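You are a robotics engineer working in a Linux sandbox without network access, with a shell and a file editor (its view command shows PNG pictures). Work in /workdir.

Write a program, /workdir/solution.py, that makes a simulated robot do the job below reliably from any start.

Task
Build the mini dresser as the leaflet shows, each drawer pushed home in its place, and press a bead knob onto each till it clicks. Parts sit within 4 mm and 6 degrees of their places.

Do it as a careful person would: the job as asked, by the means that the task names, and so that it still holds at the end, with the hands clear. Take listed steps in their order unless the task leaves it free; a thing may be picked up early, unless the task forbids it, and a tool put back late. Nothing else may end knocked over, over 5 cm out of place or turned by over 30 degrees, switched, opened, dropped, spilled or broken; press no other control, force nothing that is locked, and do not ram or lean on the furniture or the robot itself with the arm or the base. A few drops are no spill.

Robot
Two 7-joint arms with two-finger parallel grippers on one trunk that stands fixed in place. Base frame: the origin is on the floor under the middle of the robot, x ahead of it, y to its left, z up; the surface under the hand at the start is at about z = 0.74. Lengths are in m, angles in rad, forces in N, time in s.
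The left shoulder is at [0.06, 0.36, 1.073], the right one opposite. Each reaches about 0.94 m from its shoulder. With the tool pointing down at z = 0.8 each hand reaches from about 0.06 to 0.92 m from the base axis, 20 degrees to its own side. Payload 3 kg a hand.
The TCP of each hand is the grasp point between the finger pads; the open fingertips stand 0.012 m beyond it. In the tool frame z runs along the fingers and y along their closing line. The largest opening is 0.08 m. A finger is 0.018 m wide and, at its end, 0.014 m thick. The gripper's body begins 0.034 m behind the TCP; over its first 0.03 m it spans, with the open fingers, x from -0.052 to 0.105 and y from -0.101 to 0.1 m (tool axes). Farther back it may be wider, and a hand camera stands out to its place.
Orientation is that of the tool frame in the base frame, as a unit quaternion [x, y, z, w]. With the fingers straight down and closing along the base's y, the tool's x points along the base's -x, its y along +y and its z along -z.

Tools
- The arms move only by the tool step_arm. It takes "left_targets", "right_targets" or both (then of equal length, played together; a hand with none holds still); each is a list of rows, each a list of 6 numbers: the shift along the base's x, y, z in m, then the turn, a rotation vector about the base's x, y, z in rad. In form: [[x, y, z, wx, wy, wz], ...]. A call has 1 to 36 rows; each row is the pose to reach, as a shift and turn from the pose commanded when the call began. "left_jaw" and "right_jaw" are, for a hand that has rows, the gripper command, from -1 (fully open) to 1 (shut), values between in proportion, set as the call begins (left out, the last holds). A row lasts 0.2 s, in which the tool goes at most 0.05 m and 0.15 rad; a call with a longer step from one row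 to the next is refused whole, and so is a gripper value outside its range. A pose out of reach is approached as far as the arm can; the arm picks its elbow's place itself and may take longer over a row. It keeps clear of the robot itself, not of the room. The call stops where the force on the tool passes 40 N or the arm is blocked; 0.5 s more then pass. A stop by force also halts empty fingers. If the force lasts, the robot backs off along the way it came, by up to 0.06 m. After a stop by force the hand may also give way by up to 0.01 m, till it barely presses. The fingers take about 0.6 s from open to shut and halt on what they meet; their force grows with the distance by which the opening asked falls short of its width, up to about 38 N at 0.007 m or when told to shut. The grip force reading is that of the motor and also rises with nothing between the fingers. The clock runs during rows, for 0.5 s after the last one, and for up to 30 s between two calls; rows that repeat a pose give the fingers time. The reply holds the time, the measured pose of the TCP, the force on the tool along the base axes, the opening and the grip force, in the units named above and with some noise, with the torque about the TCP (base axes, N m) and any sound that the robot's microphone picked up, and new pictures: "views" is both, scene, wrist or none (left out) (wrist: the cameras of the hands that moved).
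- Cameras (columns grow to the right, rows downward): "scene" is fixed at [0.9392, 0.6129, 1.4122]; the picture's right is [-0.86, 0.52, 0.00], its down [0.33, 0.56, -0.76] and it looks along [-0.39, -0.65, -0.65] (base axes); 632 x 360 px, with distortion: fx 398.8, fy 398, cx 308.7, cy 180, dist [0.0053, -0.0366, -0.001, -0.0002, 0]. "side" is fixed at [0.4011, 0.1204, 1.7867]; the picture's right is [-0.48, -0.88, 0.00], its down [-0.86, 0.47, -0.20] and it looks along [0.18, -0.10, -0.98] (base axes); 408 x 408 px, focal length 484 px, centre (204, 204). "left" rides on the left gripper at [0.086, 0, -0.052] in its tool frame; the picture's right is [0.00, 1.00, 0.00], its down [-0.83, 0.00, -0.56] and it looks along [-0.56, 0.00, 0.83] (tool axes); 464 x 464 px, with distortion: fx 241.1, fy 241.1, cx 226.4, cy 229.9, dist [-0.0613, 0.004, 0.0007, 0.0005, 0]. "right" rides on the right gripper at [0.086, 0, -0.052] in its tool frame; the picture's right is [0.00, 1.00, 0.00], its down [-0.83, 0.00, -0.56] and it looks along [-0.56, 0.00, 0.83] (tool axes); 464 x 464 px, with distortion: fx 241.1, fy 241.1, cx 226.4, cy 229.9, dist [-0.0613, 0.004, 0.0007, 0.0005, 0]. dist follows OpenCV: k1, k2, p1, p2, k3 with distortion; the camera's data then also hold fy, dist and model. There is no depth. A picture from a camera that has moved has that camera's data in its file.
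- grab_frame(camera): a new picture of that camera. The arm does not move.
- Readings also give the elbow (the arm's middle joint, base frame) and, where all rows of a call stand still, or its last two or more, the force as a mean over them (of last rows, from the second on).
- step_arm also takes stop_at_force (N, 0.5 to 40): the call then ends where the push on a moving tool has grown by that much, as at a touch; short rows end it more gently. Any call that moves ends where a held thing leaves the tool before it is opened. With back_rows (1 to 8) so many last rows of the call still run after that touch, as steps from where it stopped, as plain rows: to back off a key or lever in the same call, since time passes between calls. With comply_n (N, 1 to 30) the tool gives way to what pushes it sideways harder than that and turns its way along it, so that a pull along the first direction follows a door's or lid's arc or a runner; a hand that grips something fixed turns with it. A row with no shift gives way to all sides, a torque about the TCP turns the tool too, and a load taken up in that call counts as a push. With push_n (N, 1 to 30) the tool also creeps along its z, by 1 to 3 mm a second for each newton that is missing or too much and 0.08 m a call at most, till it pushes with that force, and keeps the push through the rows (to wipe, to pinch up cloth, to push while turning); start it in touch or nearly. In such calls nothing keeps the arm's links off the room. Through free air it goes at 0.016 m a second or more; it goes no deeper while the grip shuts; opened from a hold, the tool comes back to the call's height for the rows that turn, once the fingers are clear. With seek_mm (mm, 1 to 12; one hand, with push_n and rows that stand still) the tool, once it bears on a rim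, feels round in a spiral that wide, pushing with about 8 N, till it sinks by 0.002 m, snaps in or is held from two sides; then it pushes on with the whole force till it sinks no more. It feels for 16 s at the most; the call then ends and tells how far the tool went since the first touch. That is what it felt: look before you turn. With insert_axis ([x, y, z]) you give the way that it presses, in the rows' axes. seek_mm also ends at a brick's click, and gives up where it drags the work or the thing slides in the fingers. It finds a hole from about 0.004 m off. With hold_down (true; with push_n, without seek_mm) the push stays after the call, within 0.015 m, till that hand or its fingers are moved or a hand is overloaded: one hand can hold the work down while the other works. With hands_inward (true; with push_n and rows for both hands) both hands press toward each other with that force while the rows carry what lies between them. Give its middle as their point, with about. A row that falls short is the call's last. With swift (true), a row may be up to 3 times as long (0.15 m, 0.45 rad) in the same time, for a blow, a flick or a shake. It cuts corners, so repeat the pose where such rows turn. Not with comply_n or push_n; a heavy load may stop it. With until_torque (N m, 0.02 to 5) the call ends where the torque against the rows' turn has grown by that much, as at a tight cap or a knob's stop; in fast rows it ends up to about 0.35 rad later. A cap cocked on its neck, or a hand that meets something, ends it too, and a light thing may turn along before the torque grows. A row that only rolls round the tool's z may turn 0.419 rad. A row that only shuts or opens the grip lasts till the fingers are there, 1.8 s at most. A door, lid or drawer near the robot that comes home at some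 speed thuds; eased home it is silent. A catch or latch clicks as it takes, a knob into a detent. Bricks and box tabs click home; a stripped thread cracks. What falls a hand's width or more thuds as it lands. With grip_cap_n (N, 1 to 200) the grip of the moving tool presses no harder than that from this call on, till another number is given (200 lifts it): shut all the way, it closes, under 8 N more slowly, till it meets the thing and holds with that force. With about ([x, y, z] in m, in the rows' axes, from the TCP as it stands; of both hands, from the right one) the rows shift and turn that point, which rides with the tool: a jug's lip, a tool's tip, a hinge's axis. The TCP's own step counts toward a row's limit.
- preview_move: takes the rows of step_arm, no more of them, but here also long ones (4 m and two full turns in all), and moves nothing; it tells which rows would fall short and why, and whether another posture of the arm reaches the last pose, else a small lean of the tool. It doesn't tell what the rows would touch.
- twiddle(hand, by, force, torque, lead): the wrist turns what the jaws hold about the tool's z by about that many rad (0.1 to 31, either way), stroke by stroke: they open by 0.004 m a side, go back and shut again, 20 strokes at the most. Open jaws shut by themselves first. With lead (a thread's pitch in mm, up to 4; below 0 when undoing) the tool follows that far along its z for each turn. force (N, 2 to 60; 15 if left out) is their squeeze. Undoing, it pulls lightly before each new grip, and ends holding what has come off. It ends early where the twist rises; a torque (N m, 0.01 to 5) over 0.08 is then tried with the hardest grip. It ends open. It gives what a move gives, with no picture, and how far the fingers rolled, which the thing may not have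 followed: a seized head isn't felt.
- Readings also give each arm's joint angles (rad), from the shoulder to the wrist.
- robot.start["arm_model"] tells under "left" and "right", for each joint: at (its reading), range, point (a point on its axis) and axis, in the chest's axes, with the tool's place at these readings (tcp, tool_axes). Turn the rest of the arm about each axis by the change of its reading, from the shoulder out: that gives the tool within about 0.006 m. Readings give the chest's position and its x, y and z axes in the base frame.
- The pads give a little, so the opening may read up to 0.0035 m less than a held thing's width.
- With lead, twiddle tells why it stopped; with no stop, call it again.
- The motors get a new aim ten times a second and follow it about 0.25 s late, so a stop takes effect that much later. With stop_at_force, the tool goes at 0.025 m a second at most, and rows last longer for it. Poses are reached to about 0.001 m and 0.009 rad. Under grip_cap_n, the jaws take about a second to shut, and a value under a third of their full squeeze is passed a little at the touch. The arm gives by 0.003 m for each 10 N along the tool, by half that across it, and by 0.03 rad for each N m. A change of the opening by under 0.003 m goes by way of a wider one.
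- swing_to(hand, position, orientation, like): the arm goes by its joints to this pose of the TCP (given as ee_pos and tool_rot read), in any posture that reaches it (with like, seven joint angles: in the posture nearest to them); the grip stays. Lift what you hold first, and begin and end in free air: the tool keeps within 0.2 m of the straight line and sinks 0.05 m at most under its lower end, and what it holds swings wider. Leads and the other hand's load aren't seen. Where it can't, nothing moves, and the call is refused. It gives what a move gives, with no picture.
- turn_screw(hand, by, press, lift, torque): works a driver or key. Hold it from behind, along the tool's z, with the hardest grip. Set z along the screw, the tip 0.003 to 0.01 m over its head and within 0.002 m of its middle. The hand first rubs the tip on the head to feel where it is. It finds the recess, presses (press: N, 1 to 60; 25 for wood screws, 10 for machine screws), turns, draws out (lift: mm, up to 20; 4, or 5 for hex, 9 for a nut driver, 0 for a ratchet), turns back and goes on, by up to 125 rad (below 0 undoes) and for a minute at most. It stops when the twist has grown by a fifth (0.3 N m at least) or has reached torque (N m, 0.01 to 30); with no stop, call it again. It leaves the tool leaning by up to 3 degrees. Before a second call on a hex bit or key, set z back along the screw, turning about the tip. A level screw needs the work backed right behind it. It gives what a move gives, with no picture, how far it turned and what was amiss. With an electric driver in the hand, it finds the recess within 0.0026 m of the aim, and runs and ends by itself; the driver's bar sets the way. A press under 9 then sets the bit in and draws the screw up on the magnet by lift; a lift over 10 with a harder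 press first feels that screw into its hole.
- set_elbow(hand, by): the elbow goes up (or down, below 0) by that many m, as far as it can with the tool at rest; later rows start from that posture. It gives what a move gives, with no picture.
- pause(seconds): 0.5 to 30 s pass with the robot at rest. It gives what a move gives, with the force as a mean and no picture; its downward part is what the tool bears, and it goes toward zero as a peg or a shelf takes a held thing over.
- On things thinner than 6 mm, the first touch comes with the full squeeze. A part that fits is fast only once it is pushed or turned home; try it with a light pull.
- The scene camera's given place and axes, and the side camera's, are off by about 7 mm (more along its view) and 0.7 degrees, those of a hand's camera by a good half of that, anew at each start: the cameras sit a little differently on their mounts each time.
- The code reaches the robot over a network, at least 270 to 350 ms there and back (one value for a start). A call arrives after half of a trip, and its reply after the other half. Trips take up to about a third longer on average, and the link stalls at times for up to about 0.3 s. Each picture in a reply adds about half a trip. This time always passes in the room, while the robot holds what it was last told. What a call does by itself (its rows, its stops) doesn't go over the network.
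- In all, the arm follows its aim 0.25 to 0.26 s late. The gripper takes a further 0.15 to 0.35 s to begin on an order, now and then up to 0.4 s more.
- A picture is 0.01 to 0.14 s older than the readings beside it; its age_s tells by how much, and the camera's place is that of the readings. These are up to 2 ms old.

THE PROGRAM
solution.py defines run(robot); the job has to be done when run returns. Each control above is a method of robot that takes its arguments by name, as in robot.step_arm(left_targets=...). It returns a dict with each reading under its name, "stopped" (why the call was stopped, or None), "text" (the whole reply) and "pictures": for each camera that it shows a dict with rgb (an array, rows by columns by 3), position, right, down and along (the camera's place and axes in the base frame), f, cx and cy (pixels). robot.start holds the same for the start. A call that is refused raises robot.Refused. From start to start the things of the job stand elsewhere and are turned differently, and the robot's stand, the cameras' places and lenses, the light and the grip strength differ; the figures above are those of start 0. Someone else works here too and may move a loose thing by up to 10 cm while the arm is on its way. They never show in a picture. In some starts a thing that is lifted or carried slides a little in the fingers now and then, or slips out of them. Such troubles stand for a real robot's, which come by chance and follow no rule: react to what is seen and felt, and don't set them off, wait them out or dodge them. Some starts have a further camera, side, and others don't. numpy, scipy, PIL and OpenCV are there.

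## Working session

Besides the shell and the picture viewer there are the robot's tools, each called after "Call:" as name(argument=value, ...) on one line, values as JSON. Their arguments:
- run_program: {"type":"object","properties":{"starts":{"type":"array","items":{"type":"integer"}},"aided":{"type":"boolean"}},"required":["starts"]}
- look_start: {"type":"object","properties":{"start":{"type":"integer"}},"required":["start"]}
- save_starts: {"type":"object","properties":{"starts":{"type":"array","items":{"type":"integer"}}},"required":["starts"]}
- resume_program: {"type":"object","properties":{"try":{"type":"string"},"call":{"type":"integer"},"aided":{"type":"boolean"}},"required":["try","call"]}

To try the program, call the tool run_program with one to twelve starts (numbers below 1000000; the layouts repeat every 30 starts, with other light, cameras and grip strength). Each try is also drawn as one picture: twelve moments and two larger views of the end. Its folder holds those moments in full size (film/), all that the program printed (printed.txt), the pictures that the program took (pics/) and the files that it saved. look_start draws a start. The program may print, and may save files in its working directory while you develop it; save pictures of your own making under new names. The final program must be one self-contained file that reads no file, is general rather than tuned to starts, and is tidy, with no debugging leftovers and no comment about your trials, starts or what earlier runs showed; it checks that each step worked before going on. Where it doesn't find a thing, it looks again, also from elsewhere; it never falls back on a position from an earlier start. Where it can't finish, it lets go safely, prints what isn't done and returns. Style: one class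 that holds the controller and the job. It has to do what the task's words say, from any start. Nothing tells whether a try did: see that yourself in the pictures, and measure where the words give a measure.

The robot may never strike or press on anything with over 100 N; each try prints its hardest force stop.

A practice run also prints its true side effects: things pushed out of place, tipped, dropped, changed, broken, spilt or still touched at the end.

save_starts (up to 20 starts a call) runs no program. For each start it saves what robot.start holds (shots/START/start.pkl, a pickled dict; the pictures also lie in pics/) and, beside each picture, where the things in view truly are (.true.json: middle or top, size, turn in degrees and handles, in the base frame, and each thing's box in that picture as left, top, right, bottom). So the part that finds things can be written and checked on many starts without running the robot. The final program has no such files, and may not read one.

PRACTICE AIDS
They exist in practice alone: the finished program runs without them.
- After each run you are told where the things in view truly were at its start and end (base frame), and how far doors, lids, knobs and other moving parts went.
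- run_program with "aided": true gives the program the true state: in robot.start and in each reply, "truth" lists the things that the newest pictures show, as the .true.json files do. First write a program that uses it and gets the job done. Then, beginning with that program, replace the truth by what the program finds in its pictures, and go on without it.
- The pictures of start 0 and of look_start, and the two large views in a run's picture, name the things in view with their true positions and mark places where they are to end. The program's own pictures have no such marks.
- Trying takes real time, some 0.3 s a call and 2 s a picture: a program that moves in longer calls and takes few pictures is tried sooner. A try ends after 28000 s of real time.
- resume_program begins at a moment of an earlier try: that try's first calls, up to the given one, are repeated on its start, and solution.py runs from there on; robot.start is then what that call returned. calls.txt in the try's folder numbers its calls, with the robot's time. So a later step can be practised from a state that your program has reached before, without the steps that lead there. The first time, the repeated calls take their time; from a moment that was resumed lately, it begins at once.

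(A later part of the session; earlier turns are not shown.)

```bash
cd /workdir/w; sed -n 431,1000p src/d_robot.py
```

```text
        """Whether a shelf or drawer already lies in its bay, short of home."""
        x, y, z, *turn = offset(self.seat(part), part.pose)
        return self.left.load is not part and not part.loose and x > -42 and max(abs(y), abs(z), *np.abs(turn)) < 5

    def shelf_grips(self, part):
        """Grips at one end; a shelf is the same both ways round, and one close to the robot is taken by its far end."""
        part.pose = part.pose @ at(yaw=0 if (part.pose[0, 0] > 0) == (part.pose[0, 3] > 0.49) else 180)
        return [(tool(-37.5, 0, 4, 0, tilt), 54, 78) for tilt in (14, 11, 8)]

    def enter_shelf(self, part):
        hand = self.left
        self.pick(hand, part, self.shelf_grips, 15)
        self.stand_guard()
        self.travel(hand, self.bearing(hand, self.seat(part) @ at(x=-100, z=4)))
        for dz, dy in self.nudges(1.2):
            views = self.watch()
            self.gauge(hand, views)
            bay = self.bay(part, views) @ at(0, dy, 2.5 + dz)
            self.move(hand, self.bearing(hand, bay @ at(x=-88)), pace=10)
            self.feel(hand, self.bearing(hand, bay @ at(x=-22)), 4, 4)
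            self.mark('enter', part.name, offset(self.seat(part), part.pose), hand.force)  #DBG
            if offset(bay, part.pose)[0] > -25:
                self.move(hand, raised(hand.aim, -1.7 - dz), pace=1.5)
                return self.back_off(68)
            self.move(hand, self.bearing(hand, bay @ at(x=-100)), pace=15)
        raise RuntimeError(f'the {part.name} does not go onto its rails')

    def slide_shelf(self, part):
        hand = self.left
        if not self.entered(part):
            self.enter_shelf(part)
        self.travel(hand, self.seat(part) @ tool(-95, 0, 7.5, 0, 22), 10)
        self.move(hand, self.seat(part) @ tool(-60, 0, 7.5, 0, 22), pace=7, stop_at_force=4)
        self.feel(hand, self.seat(part) @ tool(-55.3, 0, 7.5, 0, 22), 2.5, 1.2)
        self.move(hand, self.seat(part) @ tool(-100, 0, 25, 0, 22), pace=25)
        part.pose = self.seat(part)
        self.confirm(part, self.watch(), (3, 0.7, 0.5, 0.5, 0.5, 1))

    def top_grips(self, part):
        grips = [(tool(0, 0, 20, yaw), 13 if yaw % 180 else 44, 36 if yaw % 180 else 68) for yaw in (0, 90, 180, 270)]
        return sorted(grips, key=lambda grip: abs(coordinates(part.pose @ grip[0], -70)[3] + 60) - 2 * grip[1])

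    def orient_top(self, part):
        """Shows the top's underside to the right camera, to learn on which side its back groove runs."""
        hand = self.left
        yaw = coordinates(hand.aim, -70)[3]
        self.stand_guard()
        for lean in 40, 52:
            self.travel(hand, self.plinth.pose @ tool(-70, 10, 230, np.clip(90 * round(yaw / 90), -180, 0), 0, -lean))
            view = self.look(self.right)
            self.fit(part, [view], (5, 5, 5, 2, 2, 2))
            back, front = (shade(view, part.pose, [(x + dx, y, -6) for dx in (-1.5, 0, 1.5)
                                                   for y in (-40, -30, -20, 20, 30, 40)]) for x in (41.5, -41.5))
            self.mark('under', back, front)  #DBG
            if min(back, front) < 0.85 * max(back, front):
                break
        else:
            raise RuntimeError('the grooves under the top are not seen')
        if back > front:
            hand.hold, hand.grip, hand.source = (pose @ at(yaw=180) for pose in (hand.hold, hand.grip, hand.source))

    def panel_tops(self, views):
        """The top's seat, centred on the panels' upper edges as they stand."""
        shifts = []
        for panel in self.built[:4]:
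            self.fit(panel, views, (0.7, 0.7, 0.3, 1, 0.5, 0.4), (4, 2, 1.5))
            edge = panel.rest * MM * Z
            shifts.append((apply(panel.pose, edge) - apply(self.seat(panel), edge))[:2])
        self.mark('tops', np.array(shifts) / MM)  #DBG
        return moved(self.seat(self.kit['top']), np.r_[(np.min(shifts, 0) + np.max(shifts, 0)) / 2, 0])

    def fit_top(self, part):
        hand = self.left
        self.pick(hand, part, self.top_grips, 30)
        self.orient_top(part)
        self.travel(hand, self.bearing(hand, self.seat(part) @ at(z=30)))
        for shift in self.nudges(1.0):
            views = self.watch()
            self.gauge(hand, views)
            if self.lower(hand, self.panel_tops(views) @ at(*shift), 12, 1.2):
                self.release(hand, 50)
                return self.confirm(part, self.watch(), (2, 2, 1.5, 1.5, 1.5, 1.5))
        raise RuntimeError('the top does not go onto the panels')

    def orient_knob(self, part, view):
        """Turns a bead's model so that its hole is at the right end, if the picture shows an end well."""
        eye = unit(offset(part.pose, view.camera)[:3])
        if abs(eye[0]) > 0.45:
            ring = [(8.5 * np.sign(eye[0]), np.cos(angle), np.sin(angle)) for angle in np.arange(8) * 45 * DEG]
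            inner, outer = (shade(view, part.pose, np.array(ring) * (1, radius, radius)) for radius in (0.8, 3.8))
            self.mark('hole', part.name, inner / outer, eye[0])  #DBG
            if (inner < 0.6 * outer) != (eye[0] > 0):
                part.pose = part.pose @ at(yaw=180)
                self.fit(part, [view], (2, 2, 0, 0, 0, 3))
            part.oriented = True

    def stand_by(self):
        """Puts the left hand beside the dresser, leaning towards its front."""
        hand = self.left
        if abs(coordinates(hand.aim, -70)[3] - FRONT[0]) > 60 or coordinates(hand.aim, -70)[4] < 20:
            self.travel(hand, self.plinth.pose @ tool(-110, 30, 205, FRONT[0]))
            self.travel(hand, self.plinth.pose @ tool(-110, 30, 190, *FRONT))
        self.travel(hand, self.plinth.pose @ at(self.suited(-40, -100), 290, 130, 22) @ tool(0, 0, 0, *FRONT))

    def loose_grips(self, part):
        """The right hand's grips on a drawer or a bead, those that need the least turning first."""
        if part.paint == 'brown':
            grips = [(tool(2, 0, 6.5, yaw), 16, 40) for yaw in (0, 180)]
            grips += [(tool(0, 0, 6.5, yaw), 17, 40) for yaw in (90, -90) if part.oriented]
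        else:
            grips = [(tool(0, 0, 4, yaw), 52, 76) for yaw in (0, 180)]
            grips += [(tool(-35, 0, 17, yaw), 5, 26) for yaw in (90, -90)]

        def turning(grip):
            now, then = (abs(coordinates(pose @ grip[0], 70)[3] - 15) for pose in (part.pose, self.plinth.pose))
            return max(now, then) if part.oriented else now

        leans = self.suited(-14, 0), 18
        return [(grip @ at(pitch=-lean), *rest) for lean in leans for grip, *rest in sorted(grips, key=turning)]

    def pass_over(self, part):
        """The right hand brings a part in front of the dresser."""
        hand = self.right
        self.stand_by()
        self.pick(hand, part, self.loose_grips, 14, at(x=30 if part.paint == 'brown' else 0))
        spots = [self.plinth.pose @ at(x, y, part.rest - self.plinth.rest) for x, y in HANDOVERS]
        self.set_down(hand, max(spots, key=lambda spot: min(self.room(hand, self.bearing(hand, spot), 80), 15)))
        self.park()

    def enter_drawer(self, part):
        hand = self.left
        self.pass_over(part)
        self.pick(hand, part, lambda _: [(tool(-35, 0, 4, *FRONT), 54, 80)], 15)
        self.travel(hand, self.bearing(hand, self.seat(part) @ at(x=-112, z=3)))
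        for dz, dy in self.nudges(1.0):
            view = self.look(hand)
            self.register(view)
            if (self.gauge(hand, [view]) > (9, 9)).any():
                raise RuntimeError(f'the {part.name} has slid in the fingers')
            bay = self.bay(part, [view]) @ at(0, dy, 1.8 + dz)
            self.move(hand, self.bearing(hand, bay @ at(x=-96)), pace=10)
            self.feel(hand, self.bearing(hand, bay @ at(x=-22)), 4, 4)
            self.mark('enter', part.name, offset(self.seat(part), part.pose), hand.force)  #DBG
            if offset(bay, part.pose)[0] > -30:
                self.back_off(68)
                return bay @ at(0, -dy, -1.8 - dz)
            self.move(hand, self.bearing(hand, bay @ at(x=-112)), pace=15)
        raise RuntimeError(f'the {part.name} does not go into its bay')

    def face(self, part):
        """A picture of the dresser's front, around a part's place."""
        view = self.look(self.left, moved(self.plinth.pose @ tool(-150, 0, 10, *FRONT), part.seat[:3, 3] * (0, 1, 0.8)))
        self.register(view)
        return view

    def insert_drawer(self, part):
        """Slides a drawer in by its front plate, then steers it home by its peg."""
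        hand = self.left
        bay = self.bay(part, [self.face(part)]) if self.entered(part) else self.enter_drawer(part)

        def pinch(depth, dy=0.0):
            return bay @ at(depth, dy) @ tool(-52.5, 0, 3.3, *FRONT)

        self.travel(hand, pinch(-34), 16)
        self.move(hand, pinch(-8.5), pace=6, stop_at_force=4)
        self.open(hand, 0)
        for dy in 0, 0.7, -0.7, 0, 1.4, -1.4:
            self.move(hand, pinch(-8, dy), pace=2)
            for _ in range(3):
                self.feel(hand, pinch(-0.5, dy), 2.5, 0.7)
                short = gap(hand.pose, pinch(0))[:3] @ bay[:3, 0] / MM
                self.mark('home', part.name, dy, gap(pinch(0), hand.pose)[:3] / MM, hand.force, hand.opening)  #DBG
                if not 2 < short < 5.3:
                    break
            if short <= 2:
                break
        self.back_off(14)
        part.pose = self.seat(part)
        self.confirm(part, [self.face(part)], (3, 0.7, 0.3, 0.3, 0.5, 1))

    def thread_knob(self, part):
        """Fetches a bead and feels for the peg with its hole."""
        hand, drawer = self.left, self.kit[part.name.replace('knob', 'drawer')]
        self.pass_over(part)
        self.pick(hand, part, lambda _: [(KNOB_GRIP, 16, 40)] if part.oriented else [], 12)
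        self.clicked = False
        for count, (dz, dy) in enumerate(self.nudges(0.8)):
            if count % 5 == 0:
                self.travel(hand, self.bearing(hand, self.seat(part) @ at(x=-75)))
                view = self.look(hand)
                self.register(view)
                self.fit(drawer, [view], (1.5, 1, 0.1, 0, 0, 0.7), (4, 2, 1.5))
                if (self.gauge(hand, [view]) > (3, 8)).any():
                    raise RuntimeError(f'the {part.name} has slid in the fingers')
            peg = self.seat(part) @ at(0, offset(self.seat(part), drawer.pose @ at(x=-44))[1] + dy, dz)
            self.move(hand, self.bearing(hand, peg @ at(x=-10)), pace=20)
            self.feel(hand, self.bearing(hand, peg @ at(x=-2)), 2.5, 0.7)
            self.mark('peg', part.name, offset(self.seat(part), part.pose), (dy, dz), hand.force, self.clicked)  #DBG
            if offset(peg, part.pose)[0] > -4.5:
                return
            self.move(hand, self.bearing(hand, peg @ at(x=-10)), pace=4)
        self.move(hand, self.bearing(hand, self.seat(part) @ at(x=-40)), pace=20)
        raise RuntimeError(f'the {part.name} does not go onto its peg')

    def regrip_knob(self, part):
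        """Takes hold of a bead that already sits on its peg."""
        hand = self.left
        self.fit(part, [self.face(part)], (5, 0.7, 0.3, 0, 0.5, 1), (12, 6, 3, 1.5))
        goal = part.pose @ KNOB_GRIP
        self.travel(hand, moved(goal, -25 * MM * part.pose[:3, 0]), 21)
        self.move(hand, goal, pace=4, stop_at_force=3)
        self.open(hand, 0)
        if abs(hand.opening - 16) > 3:
            part.loose = True
            self.back_off(21)
            raise RuntimeError(f'the {part.name} is not on its peg')
        self.take(hand, part, goal, 21)
        self.feel(hand, self.bearing(hand, moved(part.pose, X * gap(part.pose, self.seat(part))[0])), 2.5, 0.7)

    def press_knob(self, part):
        hand = self.left
        (self.regrip_knob if self.entered(part) else self.thread_knob)(part)
        while not self.clicked and offset(self.seat(part), part.pose)[0] < 3 and hand.force[0] > -5:
            self.play(hand, [moved(hand.aim, 0.7 * MM * self.plinth.pose[:3, 0])] * 2)
            self.mark('press', part.name, offset(self.seat(part), part.pose), hand.force, self.clicked)  #DBG
        self.back_off(21)
        part.pose = self.seat(part)
        if not self.clicked:
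            raise RuntimeError(f'the {part.name} has not clicked')
        self.confirm(part, [self.face(part)], (3, 0.7, 0.3, 0, 0.5, 1))

    # ------------------------------------------------------------ the job

    def attempt(self, step, part):
        """Runs a step till it works. Returns whether it did."""
        for count in range(ATTEMPTS):
            try:
                self.mark('step', part.name, count)  #DBG
                step(part)
                self.built.append(part)
                return True
            except (RuntimeError, self.robot.Refused) as setback:
                print(f'{part.name}: {setback}')
                self.mark('setback', part.name, str(setback))  #DBG
                self.let_go(count == ATTEMPTS - 1 or step in (self.insert_drawer, self.press_knob))
        return False

    def let_go(self, unload):
        """Frees the hands after a setback; a load goes back to where it was taken from."""
        for hand in self.hands:
            with suppress(RuntimeError, self.robot.Refused):
                if hand.load and unload:
                    self.set_down(hand, hand.source)

    def parts(self, kind):
        return [part for part in self.kit.values() if part.name.endswith(kind)]

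    def assemble(self):
        self.survey()
        self.find_carcass()
        for step, kind in (self.stand_panel, 'panel'), (self.slide_shelf, 'shelf'), (self.fit_top, 'top'):
            for part in self.parts(kind):
                if not self.attempt(step, part):
                    return
        self.stand_by()
        self.search(self.right, self.parts('drawer') + self.parts('knob'),
                    [viewpoint(self.site(*point), distance, 0, -12) for point, distance in (
                        ((-55, -240, 0), 260), ((-40, -335, -10), 190), ((-110, -335, -10), 190))])
        fitted = [self.attempt(self.insert_drawer, part) for part in self.parts('drawer')]
        for part in compress(self.parts('knob'), fitted):
            self.attempt(self.press_knob, part)

    def run(self):
        try:
            self.assemble()
        except (RuntimeError, self.robot.Refused) as setback:
            print(setback)
        for hand in self.hands if self.plinth.pose is not None else ():
            with suppress(RuntimeError, self.robot.Refused):
                turn = coordinates(hand.aim, -70 * hand.side)[3:]
                self.travel(hand, self.plinth.pose @ tool(self.suited(-40, -110), 280 * hand.side, 190, *turn))
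        missing = [part.name for part in list(self.kit.values())[1:] if not any(part is done for done in self.built)]
        print('Not done: ' + ', '.join(missing) if missing else 'The dresser is built.')

    def mark(self, *what):  #DBG
        self.robot.mark(*what)  #DBG

    def note(self, kind, part, before, score, views):  #DBG
        self.mark(kind, part.name, before, part.pose, score, [view.number for view in views], {other.name: other.pose for other in self.around()})  #DBG


def run(robot):
    robot = _Rec(robot)  #DBG
    try: DresserBuilder(robot).run()  #DBG
    finally: robot.save()  #DBG
    return  #DBG
    DresserBuilder(robot).run()
```

Call:
run_program(starts=[92,95,109,111,98,103], aided=true)

```text
start 92: the program ran to its end; ended at 949 s after 542 calls; force stops 1, the hardest at 40 N; side effects: none; picture: runs/016_start92/film.png
truly, at the start (base frame, m): side panel middle [0.56, 0.282, 0.805], turned 0.0 degrees; middle panel middle [0.56, 0.235, 0.805], turned 0.0 degrees; side panel middle [0.56, 0.188, 0.805], turned -180.0 degrees; wide panel middle [0.47, 0.235, 0.805], turned -90.0 degrees; card shelf middle [0.55, 0.38, 0.759], turned -90.0 degrees; card shelf middle [0.425, 0.38, 0.759], turned -90.0 degrees; dresser top middle [0.338, 0.125, 0.761], turned 87.0 degrees; card drawer middle [0.418, -0.2, 0.769], turned -90.0 degrees; card drawer middle [0.543, -0.11, 0.769], turned -90.0 degrees; card drawer middle [0.418, -0.11, 0.769], turned -90.0 degrees; card drawer middle [0.543, -0.2, 0.769], turned -90.0 degrees; bead knob middle [0.562, -0.29, 0.756], turned -90.0 degrees; bead knob middle [0.502, -0.29, 0.756], turned -90.0 degrees; bead knob middle [0.442, -0.29, 0.756], turned -90.0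 degrees; bead knob middle [0.382, -0.29, 0.756], turned -90.0 degrees; grooved plinth middle [0.535, 0.045, 0.757], turned -90.0 degrees
truly, at the end (base frame, m): side panel middle [0.531, 0.104, 0.809], turned 0.0 degrees; middle panel middle [0.531, 0.046, 0.809], turned 0.0 degrees; side panel middle [0.531, -0.013, 0.809], turned -180.0 degrees; wide panel middle [0.578, 0.045, 0.809], turned -90.0 degrees; card shelf middle [0.534, 0.077, 0.812], turned -90.0 degrees; card shelf middle [0.534, 0.015, 0.813], turned 90.0 degrees; dresser top middle [0.537, 0.046, 0.872], turned -90.0 degrees; card drawer middle [0.529, 0.075, 0.787], turned -90.0 degrees; card drawer middle [0.529, 0.015, 0.787], turned -90.0 degrees; card drawer middle [0.53, 0.076, 0.836], turned -90.0 degrees; card drawer middle [0.531, 0.016, 0.836], turned -90.0 degrees; bead knob middle [0.482, 0.015, 0.787], turned -90.0 degrees; bead knob middle [0.482, 0.076, 0.787], turned -90.0 degrees; bead knob middle [0.422, 0.086, 0.756], turned -150.0 degrees; bead knob middle [0.484, 0.015, 0.836], turned -90.0 degrees; grooved plinth middle [0.536, 0.045, 0.757], turned -90.0 degrees
teal drawer: the fingers did not close on the teal drawer
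blue drawer: the fingers did not close on the blue drawer
orange knob: the orange knob has not clicked
orange knob: the orange knob is not on its peg
orange knob: the orange knob lies where it cannot be gripped
orange knob: the orange knob lies where it cannot be gripped
blue knob: the right arm was stopped
Not done: orange knob

start 95: the program ran to its end; ended at 957 s after 513 calls; force stops 0; side effects: none; picture: runs/016_start95/film.png
truly, at the start (base frame, m): side panel middle [0.56, 0.332, 0.805], turned 0.0 degrees; middle panel middle [0.56, 0.285, 0.805], turned 0.0 degrees; side panel middle [0.56, 0.238, 0.805], turned -180.0 degrees; wide panel middle [0.47, 0.285, 0.805], turned -90.0 degrees; card shelf middle [0.55, 0.43, 0.759], turned -90.0 degrees; card shelf middle [0.425, 0.43, 0.759], turned -90.0 degrees; dresser top middle [0.385, 0.259, 0.761], turned 87.0 degrees; card drawer middle [0.418, -0.15, 0.769], turned -90.0 degrees; card drawer middle [0.543, -0.06, 0.769], turned -90.0 degrees; card drawer middle [0.418, -0.06, 0.769], turned -90.0 degrees; card drawer middle [0.543, -0.15, 0.769], turned -90.0 degrees; bead knob middle [0.562, -0.24, 0.756], turned -90.0 degrees; bead knob middle [0.502, -0.24, 0.756], turned -90.0 degrees; bead knob middle [0.442, -0.24, 0.756], turned -90.0 degrees; bead knob middle [0.382, -0.24, 0.756], turned -90.0 degrees; grooved plinth middle [0.535, 0.095, 0.757], turned -90.0 degrees
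truly, at the end (base frame, m): side panel middle [0.531, 0.153, 0.809], turned 0.0 degrees; middle panel middle [0.531, 0.095, 0.809], turned 0.0 degrees; side panel middle [0.531, 0.036, 0.809], turned -180.0 degrees; wide panel middle [0.578, 0.095, 0.809], turned -90.0 degrees; card shelf middle [0.533, 0.125, 0.812], turned -90.0 degrees; card shelf middle [0.534, 0.065, 0.813], turned 91.0 degrees; dresser top middle [0.537, 0.095, 0.872], turned -90.0 degrees; card drawer middle [0.529, 0.124, 0.787], turned -90.0 degrees; card drawer middle [0.529, 0.064, 0.787], turned -90.0 degrees; card drawer middle [0.53, 0.125, 0.836], turned -90.0 degrees; card drawer middle [0.531, 0.065, 0.836], turned -90.0 degrees; bead knob middle [0.484, 0.065, 0.836], turned -90.0 degrees; bead knob middle [0.482, 0.064, 0.787], turned -90.0 degrees; bead knob middle [0.483, 0.125, 0.836], turned -90.0 degrees; bead knob middle [0.483, 0.125, 0.787], turned -90.0 degrees; grooved plinth middle [0.536, 0.095, 0.757], turned -90.0 degrees
pink drawer: the pink drawer has slid in the fingers
The dresser is built.

start 109: the program ran to its end; ended at 380 s after 209 calls; force stops 0; side effects: none; picture: runs/016_start109/film.png
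truly, at the start (base frame, m): side panel middle [0.56, 0.282, 0.805], turned 0.0 degrees; middle panel middle [0.56, 0.235, 0.805], turned 0.0 degrees; side panel middle [0.56, 0.188, 0.805], turned -180.0 degrees; wide panel middle [0.47, 0.235, 0.805], turned -90.0 degrees; card shelf middle [0.55, 0.38, 0.759], turned -90.0 degrees; card shelf middle [0.425, 0.38, 0.759], turned -90.0 degrees; dresser top middle [0.372, 0.235, 0.761], turned -90.0 degrees; card drawer middle [0.418, -0.2, 0.769], turned -90.0 degrees; card drawer middle [0.543, -0.11, 0.769], turned -90.0 degrees; card drawer middle [0.418, -0.11, 0.769], turned -90.0 degrees; card drawer middle [0.543, -0.2, 0.769], turned -90.0 degrees; bead knob middle [0.561, -0.29, 0.756], turned -90.0 degrees; bead knob middle [0.501, -0.29, 0.756], turned -90.0 degrees; bead knob middle [0.441, -0.29, 0.756], turned -90.0 degrees; bead knob middle [0.381, -0.29, 0.756], turned -90.0 degrees; mini dresser leaflet middle [0.751, 0.032, 0.873], turned -91.0 degrees
truly, at the end (base frame, m): side panel middle [0.53, 0.103, 0.809], turned 0.0 degrees; middle panel middle [0.53, 0.045, 0.809], turned 0.0 degrees; side panel middle [0.529, -0.013, 0.809], turned 180.0 degrees; wide panel middle [0.576, 0.045, 0.809], turned -90.0 degrees; card shelf middle [0.531, 0.076, 0.812], turned -90.0 degrees; card shelf middle [0.531, 0.015, 0.812], turned 90.0 degrees; dresser top middle [0.411, 0.127, 0.768], turned -89.0 degrees; card drawer middle [0.418, -0.2, 0.769], turned -90.0 degrees; card drawer middle [0.543, -0.11, 0.769], turned -90.0 degrees; card drawer middle [0.418, -0.11, 0.769], turned -90.0 degrees; card drawer middle [0.543, -0.2, 0.769], turned -90.0 degrees; bead knob middle [0.562, -0.29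, 0.756], turned -90.0 degrees; bead knob middle [0.502, -0.29, 0.756], turned -90.0 degrees; bead knob middle [0.442, -0.29, 0.756], turned -90.0 degrees; bead knob middle [0.382, -0.29, 0.756], turned -90.0 degrees; grooved plinth middle [0.535, 0.045, 0.757], turned -90.0 degrees
top: the top slipped out of the fingers
top: the fingers did not close on the top
top: the fingers did not close on the top
top: the fingers did not close on the top
Not done: top, pink drawer, teal drawer, orange drawer, blue drawer, pink knob, teal knob, orange knob, blue knob

start 111: the program ran to its end; ended at 953 s after 548 calls; force stops 0; side effects: none; picture: runs/016_start111/film.png
truly, at the start (base frame, m): side panel middle [0.76, 0.182, 0.805], turned 0.0 degrees; middle panel middle [0.76, 0.135, 0.805], turned 0.0 degrees; side panel middle [0.76, 0.088, 0.805], turned -180.0 degrees; wide panel middle [0.67, 0.135, 0.805], turned -90.0 degrees; card shelf middle [0.75, 0.28, 0.759], turned -90.0 degrees; card shelf middle [0.625, 0.28, 0.759], turned -90.0 degrees; dresser top middle [0.551, 0.151, 0.761], turned -103.0 degrees; card drawer middle [0.618, -0.3, 0.769], turned -90.0 degrees; card drawer middle [0.743, -0.21, 0.769], turned -90.0 degrees; card drawer middle [0.618, -0.21, 0.769], turned -90.0 degrees; card drawer middle [0.743, -0.3, 0.769], turned -90.0 degrees; bead knob middle [0.762, -0.39, 0.756], turned -90.0 degrees; bead knob middle [0.702, -0.39, 0.756], turned -90.0 degrees; bead knob middle [0.642, -0.39, 0.756], turned -90.0 degrees; bead knob middle [0.582, -0.39, 0.756], turned -90.0 degrees; mini dresser board middle [0.665, -0.055, 0.75], turned -90.0 degrees
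truly, at the end (base frame, m): side panel middle [0.731, 0.002, 0.809], turned 0.0 degrees; middle panel middle [0.731, -0.055, 0.809], turned 0.0 degrees; side panel middle [0.731, -0.113, 0.809], turned -180.0 degrees; wide panel middle [0.778, -0.055, 0.809], turned -90.0 degrees; card shelf middle [0.734, -0.025, 0.812], turned -90.0 degrees; card shelf middle [0.734, -0.085, 0.812], turned -90.0 degrees; dresser top middle [0.737, -0.056, 0.872], turned -90.0 degrees; card drawer middle [0.729, -0.026, 0.787], turned -90.0 degrees; card drawer middle [0.729, -0.085, 0.787], turned -89.0 degrees; card drawer middle [0.73, -0.026, 0.836], turned -90.0 degrees; card drawer middle [0.731, -0.085, 0.836], turned -90.0 degrees; bead knob middle [0.684, -0.025, 0.836], turned -90.0 degrees; bead knob middle [0.683, -0.025, 0.787], turned -90.0 degrees; bead knob middle [0.684, -0.085, 0.836], turned -90.0 degrees; bead knob middle [0.682, -0.086, 0.787], turned -89.0 degrees; mini dresser board middle [0.665, -0.055, 0.75], turned -90.0 degrees
top: the top slipped out of the fingers
top: the fingers did not close on the top
teal drawer: the teal drawer is not seen in its place
The dresser is built.

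start 98: the program ran to its end; ended at 920 s after 502 calls; force stops 0; side effects: none; picture: runs/016_start98/film.png
truly, at the start (base frame, m): side panel middle [0.76, 0.332, 0.805], turned 0.0 degrees; middle panel middle [0.76, 0.285, 0.805], turned 0.0 degrees; side panel middle [0.76, 0.238, 0.805], turned -180.0 degrees; wide panel middle [0.67, 0.285, 0.805], turned -90.0 degrees; card shelf middle [0.75, 0.43, 0.759], turned -90.0 degrees; card shelf middle [0.625, 0.43, 0.759], turned -90.0 degrees; dresser top middle [0.584, 0.188, 0.761], turned -87.0 degrees; card drawer middle [0.618, -0.15, 0.769], turned -90.0 degrees; card drawer middle [0.743, -0.06, 0.769], turned -90.0 degrees; card drawer middle [0.618, -0.06, 0.769], turned -90.0 degrees; card drawer middle [0.743, -0.15, 0.769], turned -90.0 degrees; bead knob middle [0.761, -0.24, 0.756], turned -90.0 degrees; bead knob middle [0.701, -0.24, 0.756], turned -90.0 degrees; bead knob middle [0.641, -0.24, 0.756], turned -90.0 degrees; bead knob middle [0.581, -0.24, 0.756], turned -90.0 degrees; grooved plinth middle [0.735, 0.095, 0.757], turned -90.0 degrees
truly, at the end (base frame, m): side panel middle [0.731, 0.153, 0.809], turned 0.0 degrees; middle panel middle [0.731, 0.095, 0.809], turned 0.0 degrees; side panel middle [0.731, 0.037, 0.809], turned -180.0 degrees; wide panel middle [0.778, 0.095, 0.809], turned -90.0 degrees; card shelf middle [0.733, 0.125, 0.813], turned -90.0 degrees; card shelf middle [0.734, 0.065, 0.812], turned -90.0 degrees; dresser top middle [0.737, 0.095, 0.872], turned -90.0 degrees; card drawer middle [0.729, 0.126, 0.787], turned -90.0 degrees; card drawer middle [0.729, 0.064, 0.787], turned -90.0 degrees; card drawer middle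 [0.73, 0.126, 0.836], turned -90.0 degrees; card drawer middle [0.73, 0.064, 0.836], turned -90.0 degrees; bead knob middle [0.683, 0.064, 0.836], turned -90.0 degrees; bead knob middle [0.683, 0.126, 0.836], turned -90.0 degrees; bead knob middle [0.682, 0.065, 0.787], turned -90.0 degrees; bead knob middle [0.682, 0.126, 0.787], turned -90.0 degrees; mini dresser board middle [0.665, 0.095, 0.75], turned -90.0 degrees
pink drawer: the pink drawer lies where it cannot be gripped
The dresser is built.

start 103: the program ran to its end; ended at 1121 s after 630 calls; force stops 0; side effects: none; picture: runs/016_start103/film.png
truly, at the start (base frame, m): side panel middle [0.61, 0.182, 0.805], turned 0.0 degrees; middle panel middle [0.61, 0.135, 0.805], turned 0.0 degrees; side panel middle [0.61, 0.088, 0.805], turned -180.0 degrees; wide panel middle [0.52, 0.135, 0.805], turned -90.0 degrees; card shelf middle [0.6, 0.28, 0.759], turned -90.0 degrees; card shelf middle [0.475, 0.28, 0.759], turned -90.0 degrees; dresser top middle [0.422, 0.135, 0.761], turned -90.0 degrees; card drawer middle [0.468, -0.3, 0.769], turned -90.0 degrees; card drawer middle [0.593, -0.21, 0.769], turned -90.0 degrees; card drawer middle [0.468, -0.21, 0.769], turned -90.0 degrees; card drawer middle [0.593, -0.3, 0.769], turned -90.0 degrees; bead knob middle [0.612, -0.39, 0.756], turned -90.0 degrees; bead knob middle [0.552, -0.39, 0.756], turned -90.0 degrees; bead knob middle [0.492, -0.39, 0.756], turned -90.0 degrees; bead knob middle [0.432, -0.39, 0.756], turned -90.0 degrees; grooved plinth middle [0.585, -0.055, 0.757], turned -90.0 degrees
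truly, at the end (base frame, m): side panel middle [0.581, 0.004, 0.809], turned 0.0 degrees; middle panel middle [0.581, -0.054, 0.809], turned 0.0 degrees; side panel middle [0.581, -0.112, 0.809], turned -180.0 degrees; wide panel middle [0.628, -0.054, 0.809], turned -90.0 degrees; card shelf middle [0.582, -0.024, 0.812], turned -89.0 degrees; card shelf middle [0.578, -0.084, 0.812], turned 90.0 degrees; dresser top middle [0.587, -0.053, 0.872], turned -90.0 degrees; card drawer middle [0.578, -0.024, 0.787], turned -89.0 degrees; card drawer middle [0.579, -0.085, 0.787], turned -90.0 degrees; card drawer middle [0.58, -0.024, 0.836], turned -90.0 degrees; card drawer middle [0.58, -0.084, 0.836], turned -90.0 degrees; bead knob middle [0.533, -0.084, 0.836], turned -90.0 degrees; bead knob middle [0.533, -0.024, 0.836], turned -90.0 degrees; bead knob middle [0.532, -0.085, 0.787], turned -90.0 degrees; bead knob middle [0.531, -0.024, 0.787], turned -89.0 degrees; mini dresser board middle [0.515, -0.055, 0.75], turned -90.0 degrees
right panel: the fingers did not close on the right panel
right shelf: the right shelf is not home
right shelf: the right shelf is not home
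left shelf: the left shelf is not home
orange knob: the fingers did not close on the orange knob
blue knob: the fingers did not close on the blue knob
blue knob: the fingers did not close on the blue knob
blue knob: the fingers did not close on the blue knob
The dresser is built.
```

```bash
cd /workdir/w; cat lv.py; cat rec.py; ls ../runs/016_start109 ../runs/016_start109/pics | head -40
```

```text
# lv.py run [regex of step] [-a all calls] [-f fits]
import sys,re
from vt import *
np.set_printoptions(suppress=True,precision=1,linewidth=200,formatter={'float':lambda x:'%.1f'%x})
def extra(t): return ' | '.join(l for l in t.split('\n') if not l.startswith(('left_','right_','chest','time_s','stops so far','left joints','right joints'))).replace('the force on the tool changed by as much as was asked','TOUCH').split('; the commanded')[0]
def show(run,pat='.',allc=False,fits=False):
    L=load(run,False); step='survey'; n=-1; P=np.eye(4); K=make_kit(); truth=None
    for e in L:
        if e[0]!='mark':
            n+=1; r=e[2]
            if r.get('pictures'): truth=r.get('truth')
            if not re.search(pat,step): continue
            t=r.get('refused') or extra(r.get('text',''))
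            if e[0]=='step_arm':
                h='left' if 'left_targets' in e[1] else 'right'
                if 'refused' in r: print('  #%d'%n,t); continue
                if allc or (t and 'TOUCH' not in t) :
                    T=frame(r[h+'_ee_pos'],Rot.from_quat(r[h+'_tool_rot']).as_matrix())
                    print('  #%d %.0fs %s r%d'%(n,r['time_s'],h[0],len(e[1][h+'_targets'])),coordinates(inverse(P)@T,-70 if h=='left' else 70),'F',np.array(r[h+'_wrist_force']),'w%.1f'%(r[h+'_gripper_width']*1e3),t[:230],('q '+str(np.round(r[h+'_joint angles'],2).tolist())) if t and 'TOUCH' not in t and 'heard' not in t else '')
            elif e[0]=='preview_move' and 'short' in t: print('  #%d preview'%n,t[:200])
            continue
        a=e[2]
        if a[0]=='step': step=a[1]
        if a[0] in('cal','fit') and a[1]=='plinth' and a[3] is not None: P=a[3]
        if not re.search(pat,step): continue
        if a[0] in('aim','view','anchor','short','mount'): continue
        if a[0] in('fit','spot','cal'):
            if fits or a[4]<0.4 or a[0]=='spot':
                ref=P@K[a[1]].seat; o=offset(ref,a[3]); tr=''
                if truth:
                    c=apply(a[3],(K[a[1]].corners.min(0)+K[a[1]].corners.max(0))/2); t=min(truth,key=lambda t:np.linalg.norm(t['centre']-c)); tr='err %s'%((c-t['centre'])*1e3)
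                print('   %s %s %.2f v%s'%(a[0],a[1],a[4],a[5]),'seat' if abs(o[:3]).max()<120 else 'at',o if abs(o[:3]).max()<120 else offset(P,a[3]),tr)
        else: print(('#%d '%n if a[0]=='step' else '   ')+' '.join(str(np.array(x)).replace('\n','') if not isinstance(x,(str,float,np.floating)) else ('%.2f'%x if not isinstance(x,str) else x) for x in a))
def pic(run,num,name=None,reach=None,s=2,kind=None):
    L=load(run,False); K=make_kit(); files={c:sorted(glob.glob('/workdir/runs/%s/pics/*_%s.png'%(run,c)),key=lambda f:int(os.path.basename(f).split('_')[0])) for c in('left','right')}
    pics={}; V=None; best=None
    for e in L:
        if e[0]!='mark':
            for c,p in (e[2].get('pictures') or {}).items():
                if c in files: pics[c]=(p,files[c].pop(0))
        elif e[2][0]=='view' and e[2][1]==num:
            a=e[2]; p,f=pics[a[2]]; p=dict(p,rgb=cv2.imread(f)[...,::-1].copy()); V=develop(p); V.raw=p['rgb']; V.camera=a[3]; V.file=f
            for pose,o in a[4]: b=copy(hand_shape(round(o))); b.pose=pose; V.blind.append(b)
        elif e[2][0]=='anchor' and e[2][1]==num: V.camera=e[2][2]
        elif e[2][0] in('fit','spot','cal') and num in e[2][5] and (name is None or e[2][1]==name): best=e[2]
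    if best:
        for k,p in best[6].items(): K[k].pose=p
        it=K[best[1]]; it.pose=best[3]; it.prior=best[2]
        return V,it,[k for k in K.values() if k.pose is not None and k is not it]
    return V,None,[]
def over(run,num,name=None,s=2,half=None,gain=1):
    V,it,oth=pic(run,num,name)
    im=draw(V,[it],oth,s=s) if it else cv2.resize(V.raw,None,fx=s,fy=s)
    if gain!=1: im=(255*(im/255.)**(1/gain)).astype(np.uint8)
    if half:
        c=np.clip(project(V,it.pose[None,:3,3])[0].astype(int),half,464-half); im=im[(c[1]-half)*s:(c[1]+half)*s,(c[0]-half)*s:(c[0]+half)*s]
    return im[::-1,::-1]
if __name__=='__main__':
    A=[a for a in sys.argv[1:] if a[0]!='-']
    show(A[0],A[1] if A[1:] else '.','-a' in sys.argv,'-f' in sys.argv)


# ---- development recorder (not part of the final program) ----
import pickle as _pickle, time as _time


class _Rec:
    def __init__(s, robot):
        s._r = robot; s.Refused = robot.Refused; s.start = robot.start
        s.log = [('start', {}, s._slim(robot.start), _time.time(), _time.process_time())]

    def _slim(s, r):
        r = dict(r)
        r['pictures'] = {k: {a: b for a, b in p.items() if a != 'rgb'} for k, p in (r.get('pictures') or {}).items()}
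        return r

    def __getattr__(s, name):
        def call(**kw):
            try:
                r = getattr(s._r, name)(**kw)
            except s.Refused as e:
                s.log.append((name, kw, {'refused': str(e)}, _time.time(), _time.process_time())); raise
            s.log.append((name, kw, s._slim(r), _time.time(), _time.process_time()))
            return r
        return call

    def mark(s, *a):
        s.log.append(('mark', {}, a, _time.time(), _time.process_time()))

    def save(s):
        _pickle.dump(s.log, open('log.pkl', 'wb'))
../runs/016_start109:
calls.txt
film
film.png
log.pkl
pics
printed.txt
solution.py

../runs/016_start109/pics:
000_left.json
000_left.png
000_right.json
000_right.png
000_scene.json
000_scene.png
000_side.json
000_side.png
002_left.json
002_left.png
005_right.json
005_right.png
008_right.json
008_right.png
010_right.json
010_right.png
013_right.json
013_right.png
015_right.json
015_right.png
019_left.json
019_left.png
022_left.json
022_left.png
024_left.json
024_left.png
027_left.json
027_left.png
030_left.json
030_left.png
```

```bash
cd /workdir/w; python lv.py 016_start109 top | cut -c1-260
```

```text
#150 step top 0
  #159 282s l r10 [-73.4 18.0 221.4 0.2 -0.0 -38.1] F [-0.2 0.4 0.0] w0.1 stopped in row 10 (left hand): the held thing left the tool q [1.67, -0.24, -1.12, 2.53, 0.81, 0.49, -0.16]
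   setback top the top slipped out of the fingers
#160 step top 1
   spot top 0.65 v[50] at [-123.8 81.4 -11.2 -0.0 -0.0 -178.8] err [0.9 -0.3 -7.0]
   fit top 0.24 v[51] at [-122.6 82.1 -9.6 -0.5 -0.1 -178.4] err [2.2 0.4 -5.3]
   spot top 0.52 v[55] at [-123.7 80.1 -10.4 0.0 0.0 179.1] err [1.1 -1.6 -6.1]
   setback top the fingers did not close on the top
#179 step top 2
   fit top 0.27 v[56] at [-124.0 81.8 -8.2 0.1 -0.1 -179.8] err [0.7 0.1 -4.0]
   spot top 0.42 v[58] at [-122.8 81.2 -10.5 0.0 0.0 -0.1] err [2.0 -0.6 -6.2]
   setback top the fingers did not close on the top
#191 step top 3
   fit top 0.25 v[59] at [-123.7 81.6 -8.7 -0.3 -0.2 -0.6] err [1.0 -0.1 -4.5]
   spot top 0.51 v[63] at [-124.0 79.8 -10.5 0.0 0.0 179.0] err [0.8 -1.9 -6.2]
   setback top the fingers did not close on the top
```

```bash
cd /workdir/w; python lv.py 016_start109 top -a -f | cut -c1-260 | head -40; python lv.py 016_start111 top -a -f | cut -c1-260 | head -70
```

```text
#150 step top 0
  #152 270s l r6 [-163.9 188.9 72.0 -0.2 -0.0 -0.3] F [0.6 -0.7 0.6] w67.8  
   fit top 0.79 v[49] at [-163.7 189.6 -13.1 -0.1 -0.2 -180.0] err [0.2 -0.1 -1.8]
  #155 272s l r1 [-163.2 189.8 52.9 0.1 -0.2 0.1] F [-1.4 -0.3 -0.6] w67.8  
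  #156 275s l r10 [-162.6 190.2 6.7 -0.0 -0.2 0.1] F [0.1 -0.3 0.2] w67.8  
  #157 278s l r2 [-162.7 190.1 6.7 -0.0 -0.2 0.1] F [0.1 -1.0 -0.9] w43.3  
  #158 279s l r4 [-163.1 190.4 36.3 -0.0 -0.2 0.1] F [-0.4 -0.5 -1.0] w43.3  
  #159 282s l r10 [-73.4 18.0 221.4 0.2 -0.0 -38.1] F [-0.2 0.4 0.0] w0.1 stopped in row 10 (left hand): the held thing left the tool q [1.67, -0.24, -1.12, 2.53, 0.81, 0.49, -0.16]
   setback top the top slipped out of the fingers
#160 step top 1
  #161 287s l r10 [-105.4 6.1 376.6 -0.0 -9.8 -0.1] F [0.4 0.1 -0.2] w79.6  
   spot top 0.65 v[50] at [-123.8 81.4 -11.2 -0.0 -0.0 -178.8] err [0.9 -0.3 -7.0]
  #164 292s l r11 [-124.0 81.7 72.8 1.1 -0.2 -0.1] F [0.3 -0.4 -0.3] w68.5  
   fit top 0.24 v[51] at [-122.6 82.1 -9.6 -0.5 -0.1 -178.4] err [2.2 0.4 -5.3]
  #166 297s l r4 [-155.1 81.8 160.8 0.2 -9.6 -0.1] F [0.1 0.2 0.8] w79.9  
  #168 300s l r2 [-169.4 60.2 189.5 0.3 -9.6 -0.0] F [-1.0 0.1 0.3] w79.9  
  #170 306s l r8 [-95.0 270.4 179.6 -0.0 -10.1 -0.1] F [1.3 0.2 -0.3] w79.9  
  #172 310s l r10 [-80.2 197.0 162.0 -40.4 -7.7 6.5] F [0.8 0.1 0.9] w79.9  
   spot top 0.52 v[55] at [-123.7 80.1 -10.4 0.0 0.0 179.1] err [1.1 -1.6 -6.1]
  #175 317s l r11 [-123.9 80.0 54.6 -0.7 0.0 0.1] F [0.5 0.2 -0.4] w79.9  
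  #176 320s l r10 [-123.8 80.1 14.1 -0.7 0.0 0.2] F [0.0 0.3 0.6] w79.9 stopped in row 10 (left hand): TOUCH 
  #177 321s l r1 [-123.9 80.1 14.1 -0.7 0.0 0.2] F [0.0 -0.2 0.6] w79.9 stopped in row 1 (left hand): TOUCH 
  #178 322s l r2 [-123.9 80.1 14.1 -0.7 0.0 0.2] F [0.0 -0.2 -0.3] w68.0  
  #179 324s l r3 [-123.5 80.0 73.1 -0.7 0.0 0.2] F [-0.7 -0.2 -0.8] w68.0  
   setback top the fingers did not close on the top
#179 step top 2
   fit top 0.27 v[56] at [-124.0 81.8 -8.2 0.1 -0.1 -179.8] err [0.7 0.1 -4.0]
  #182 329s l r4 [-154.8 80.7 160.8 -0.0 -9.8 -0.0] F [-0.3 0.5 0.6] w79.7  
  #184 333s l r2 [-168.8 59.8 189.3 -0.0 -9.8 -0.0] F [-0.9 0.2 -0.4] w79.7  
   spot top 0.42 v[58] at [-122.8 81.2 -10.5 0.0 0.0 -0.1] err [2.0 -0.6 -6.2]
  #187 337s l r5 [-123.8 81.3 53.7 -0.3 -0.2 -0.2] F [0.0 0.4 -0.2] w79.7  
  #188 340s l r10 [-122.8 81.9 14.0 -0.3 -0.1 0.0] F [-0.6 1.0 1.3] w79.7 stopped in row 10 (left hand): TOUCH 
  #189 341s l r1 [-122.8 82.1 14.0 -0.3 -0.1 0.0] F [-0.5 0.4 1.4] w79.7 stopped in row 1 (left hand): TOUCH 
  #190 343s l r2 [-122.3 81.1 14.1 -0.3 -0.1 -0.1] F [-0.5 -0.5 1.4] w68.1  
  #191 344s l r3 [-123.1 81.0 73.5 -0.3 -0.1 0.0] F [-0.2 0.2 0.6] w68.1  
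   setback top the fingers did not close on the top
#191 step top 3
   fit top 0.25 v[59] at [-123.7 81.6 -8.7 -0.3 -0.2 -0.6] err [1.0 -0.1 -4.5]
  #194 349s l r4 [-152.1 81.4 161.7 -0.1 -10.0 -0.1] F [0.1 -0.2 -0.4] w79.9  
  #196 352s l r2 [-168.0 60.0 189.4 -0.0 -10.0 -0.0] F [0.0 0.4 0.0] w79.9  
#144 step top 0
  #146 263s l r7 [-185.4 202.5 71.7 -12.7 0.1 -0.0] F [1.5 -0.1 -0.8] w67.7  
   fit top 0.79 v[47] at [-184.9 205.6 -13.2 -0.1 -0.1 -12.6] err [0.3 0.3 -0.3]
  #149 265s l r1 [-184.6 203.7 52.2 -12.6 -0.0 -0.0] F [0.1 0.4 0.2] w67.7  
  #150 268s l r10 [-184.5 204.6 6.9 -12.6 -0.0 -0.0] F [-0.5 0.2 -0.2] w67.7  
  #151 270s l r2 [-184.6 204.6 7.0 -12.7 -0.0 -0.1] F [0.6 -0.1 -0.4] w43.5  
  #152 273s l r4 [-184.3 204.8 36.0 -12.6 0.1 -0.1] F [0.2 0.3 -0.1] w0.1 stopped in row 4 (left hand): the held thing left the tool q [0.42, 0.44, -0.01, 2.26, 0.01, 0.43, 0.17]
   setback top the top slipped out of the fingers
#153 step top 1
  #154 277s l r6 [-212.6 205.1 188.0 -0.2 -9.9 -0.1] F [0.7 0.2 -0.8] w79.9  
   spot top 0.70 v[48] at [-185.2 204.2 -12.9 0.0 0.0 167.3] err [0.0 -0.1 0.0]
  #157 282s l r5 [-187.7 204.5 71.5 -12.8 -0.2 0.1] F [0.5 0.1 0.5] w68.0  
   fit top 0.80 v[49] at [-185.0 204.4 -13.5 -0.1 0.0 167.2] err [0.2 0.1 -0.6]
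  #160 284s l r1 [-182.4 203.6 54.0 -12.7 0.5 -0.1] F [-0.1 0.3 0.4] w68.0  
  #161 287s l r11 [-182.9 203.5 4.9 -12.7 -0.2 0.1] F [-0.3 -0.2 1.3] w68.0 stopped in row 11 (left hand): TOUCH 
  #162 288s l r1 [-183.2 203.2 7.1 -12.7 -0.7 -0.0] F [0.0 -0.4 0.5] w68.0  
  #163 290s l r2 [-183.4 203.0 7.2 -12.7 -0.5 -0.1] F [-0.3 -0.4 -0.8] w68.0  
  #164 291s l r3 [-184.6 203.4 66.2 -12.7 -0.5 -0.1] F [-0.8 0.3 0.1] w68.0  
   setback top the fingers did not close on the top
#164 step top 2
  #166 292s l r1 [-184.6 203.5 71.9 -12.7 -0.5 -0.1] F [-0.1 -0.5 0.0] w68.0  
   fit top 0.79 v[50] at [-185.1 204.4 -13.3 -0.1 0.1 167.1] err [0.2 0.1 -0.3]
  #169 295s l r1 [-183.8 203.2 52.2 -12.7 -0.3 -0.2] F [0.3 -0.4 -0.3] w68.0  
  #170 298s l r10 [-183.8 204.2 8.1 -12.7 -0.3 -0.2] F [0.2 0.4 0.4] w68.0  
  #171 300s l r2 [-183.8 204.6 8.2 -12.8 -0.4 -0.1] F [-0.1 0.6 0.5] w43.5  
  #172 302s l r4 [-183.6 204.7 37.7 -12.8 -0.3 -0.2] F [0.7 0.1 -0.4] w43.5  
  #173 304s l r10 [-70.1 8.0 231.5 -0.2 -0.3 -40.1] F [-0.2 -0.9 -0.2] w43.5  
   fit top 0.50 v[51] seat [-71.0 -2.1 117.5 0.5 61.7 168.9] err [0.1 2.4 -0.3]
   under 54.74 22.13
  #175 308s l r8 [1.8 0.3 151.2 0.0 -0.1 -0.3] F [0.1 -0.5 -0.9] w43.5  
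   fit plinth 0.76 v[52] seat [0.0 0.0 0.0 0.0 0.0 0.0] err [-0.1 0.7 0.5]
   fit top 0.62 v[52, 53] seat [1.1 1.1 31.1 -0.4 -0.1 -0.2] err [0.0 0.9 -1.0]
   slid top [-0.1 0.6 0.1 -0.2 -0.2 -0.2]
   fit back panel 0.30 v[52, 53] seat [-0.0 -0.1 -0.3 0.3 -0.2 -0.1] err [0.6 0.7 0.2]
   fit right panel 0.76 v[52, 53] seat [0.5 0.4 -0.4 -1.0 -0.1 -0.1] err [0.4 0.6 0.0]
   fit middle panel 0.47 v[52, 53] seat [0.7 -0.3 0.2 -0.0 -0.4 -0.2] err [0.7 0.4 0.6]
   fit left panel 0.66 v[52, 53] seat [0.1 0.2 -0.5 0.0 -0.1 0.1] err [0.0 0.4 -0.1]
   tops [[-0.0 -0.1] [0.4 1.4] [0.3 -0.3] [0.0 0.1]]
  #178 312s l r2 [1.3 0.3 132.0 -0.0 0.0 0.2] F [1.0 0.5 -0.7] w43.5  
  #179 315s l r12 [2.1 0.2 119.0 0.1 0.0 -0.1] F [2.1 0.2 2.5] w43.5  
   lower top [1.1 0.6 -1.1 -0.3 -0.2 -0.1] [2.1 0.2 2.5]
  #180 317s l r2 [2.1 0.1 117.2 0.1 -0.2 0.3] F [0.3 0.2 -0.1] w68.6  
  #181 318s l r4 [1.9 1.5 167.6 0.1 -0.2 0.3] F [-0.1 -0.8 0.4] w68.6  
   fit plinth 0.69 v[54] seat [0.0 0.0 0.0 0.0 0.0 0.0] err [-0.1 0.4 0.5]
   fit top 0.67 v[54, 55] seat [1.2 0.6 -0.8 -0.3 0.0 -0.0] err [0.1 0.0 -0.9]
  #184 326s l r27 [-97.6 25.4 200.6 -160.2 0.1 0.1] F [-0.2 -0.9 0.0] w68.6  
  #185 329s l r7 [-107.9 29.6 205.5 -179.7 0.2 -0.2] F [0.4 -0.9 0.6] w68.6  
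  #186 331s l r8 [-109.9 30.2 189.5 -179.9 40.1 0.0] F [-0.8 0.7 -0.7] w68.6  
  #187 334s l r10 [-100.2 291.5 131.7 -152.1 36.6 17.4] F [0.4 0.3 -0.3] w68.6  
  #188 340s r r23 [-81.4 -240.2 171.8 0.2 -11.8 0.1] F [0.4 0.6 -0.6] w79.7  
   spot teal drawer 0.71 v[56] at [6.3 -154.8 2.3 0.0 0.0 0.4] err [-0.3 0.6 -0.2]
   spot orange drawer 0.61 v[56] at [-118.6 -154.7 2.2 0.0 0.0 0.2] err [-0.2 0.6 -0.3]
   spot blue drawer 0.81 v[56] at [6.6 -244.9 1.4 0.0 0.0 -0.1] err [0.1 0.4 -1.2]
   spot pink knob 0.62 v[56] at [-35.0 -334.5 -10.0 0.0 0.0 -4.3] err [-0.8 0.8 0.5]
   spot teal knob 0.61 v[56] at [-154.5 -334.3 -9.9 0.0 0.0 -1.8] err [-0.4 1.0 0.6]
   spot orange knob 0.54 v[56] at [27.2 -334.6 -9.8 0.0 0.0 176.9] err [1.5 0.8 0.7]
   spot blue knob 0.53 v[56] at [-93.9 -334.6 -9.9 0.0 0.0 177.0] err [0.3 0.6 0.6]
  #190 350s r r5 [-37.7 -334.1 97.0 -0.2 -12.0 0.3] F [0.2 -0.9 0.3] w79.7  
   spot pink drawer 0.70 v[57] at [-118.4 -244.5 2.2 0.0 0.0 0.0] err [0.1 0.8 -0.4]
```

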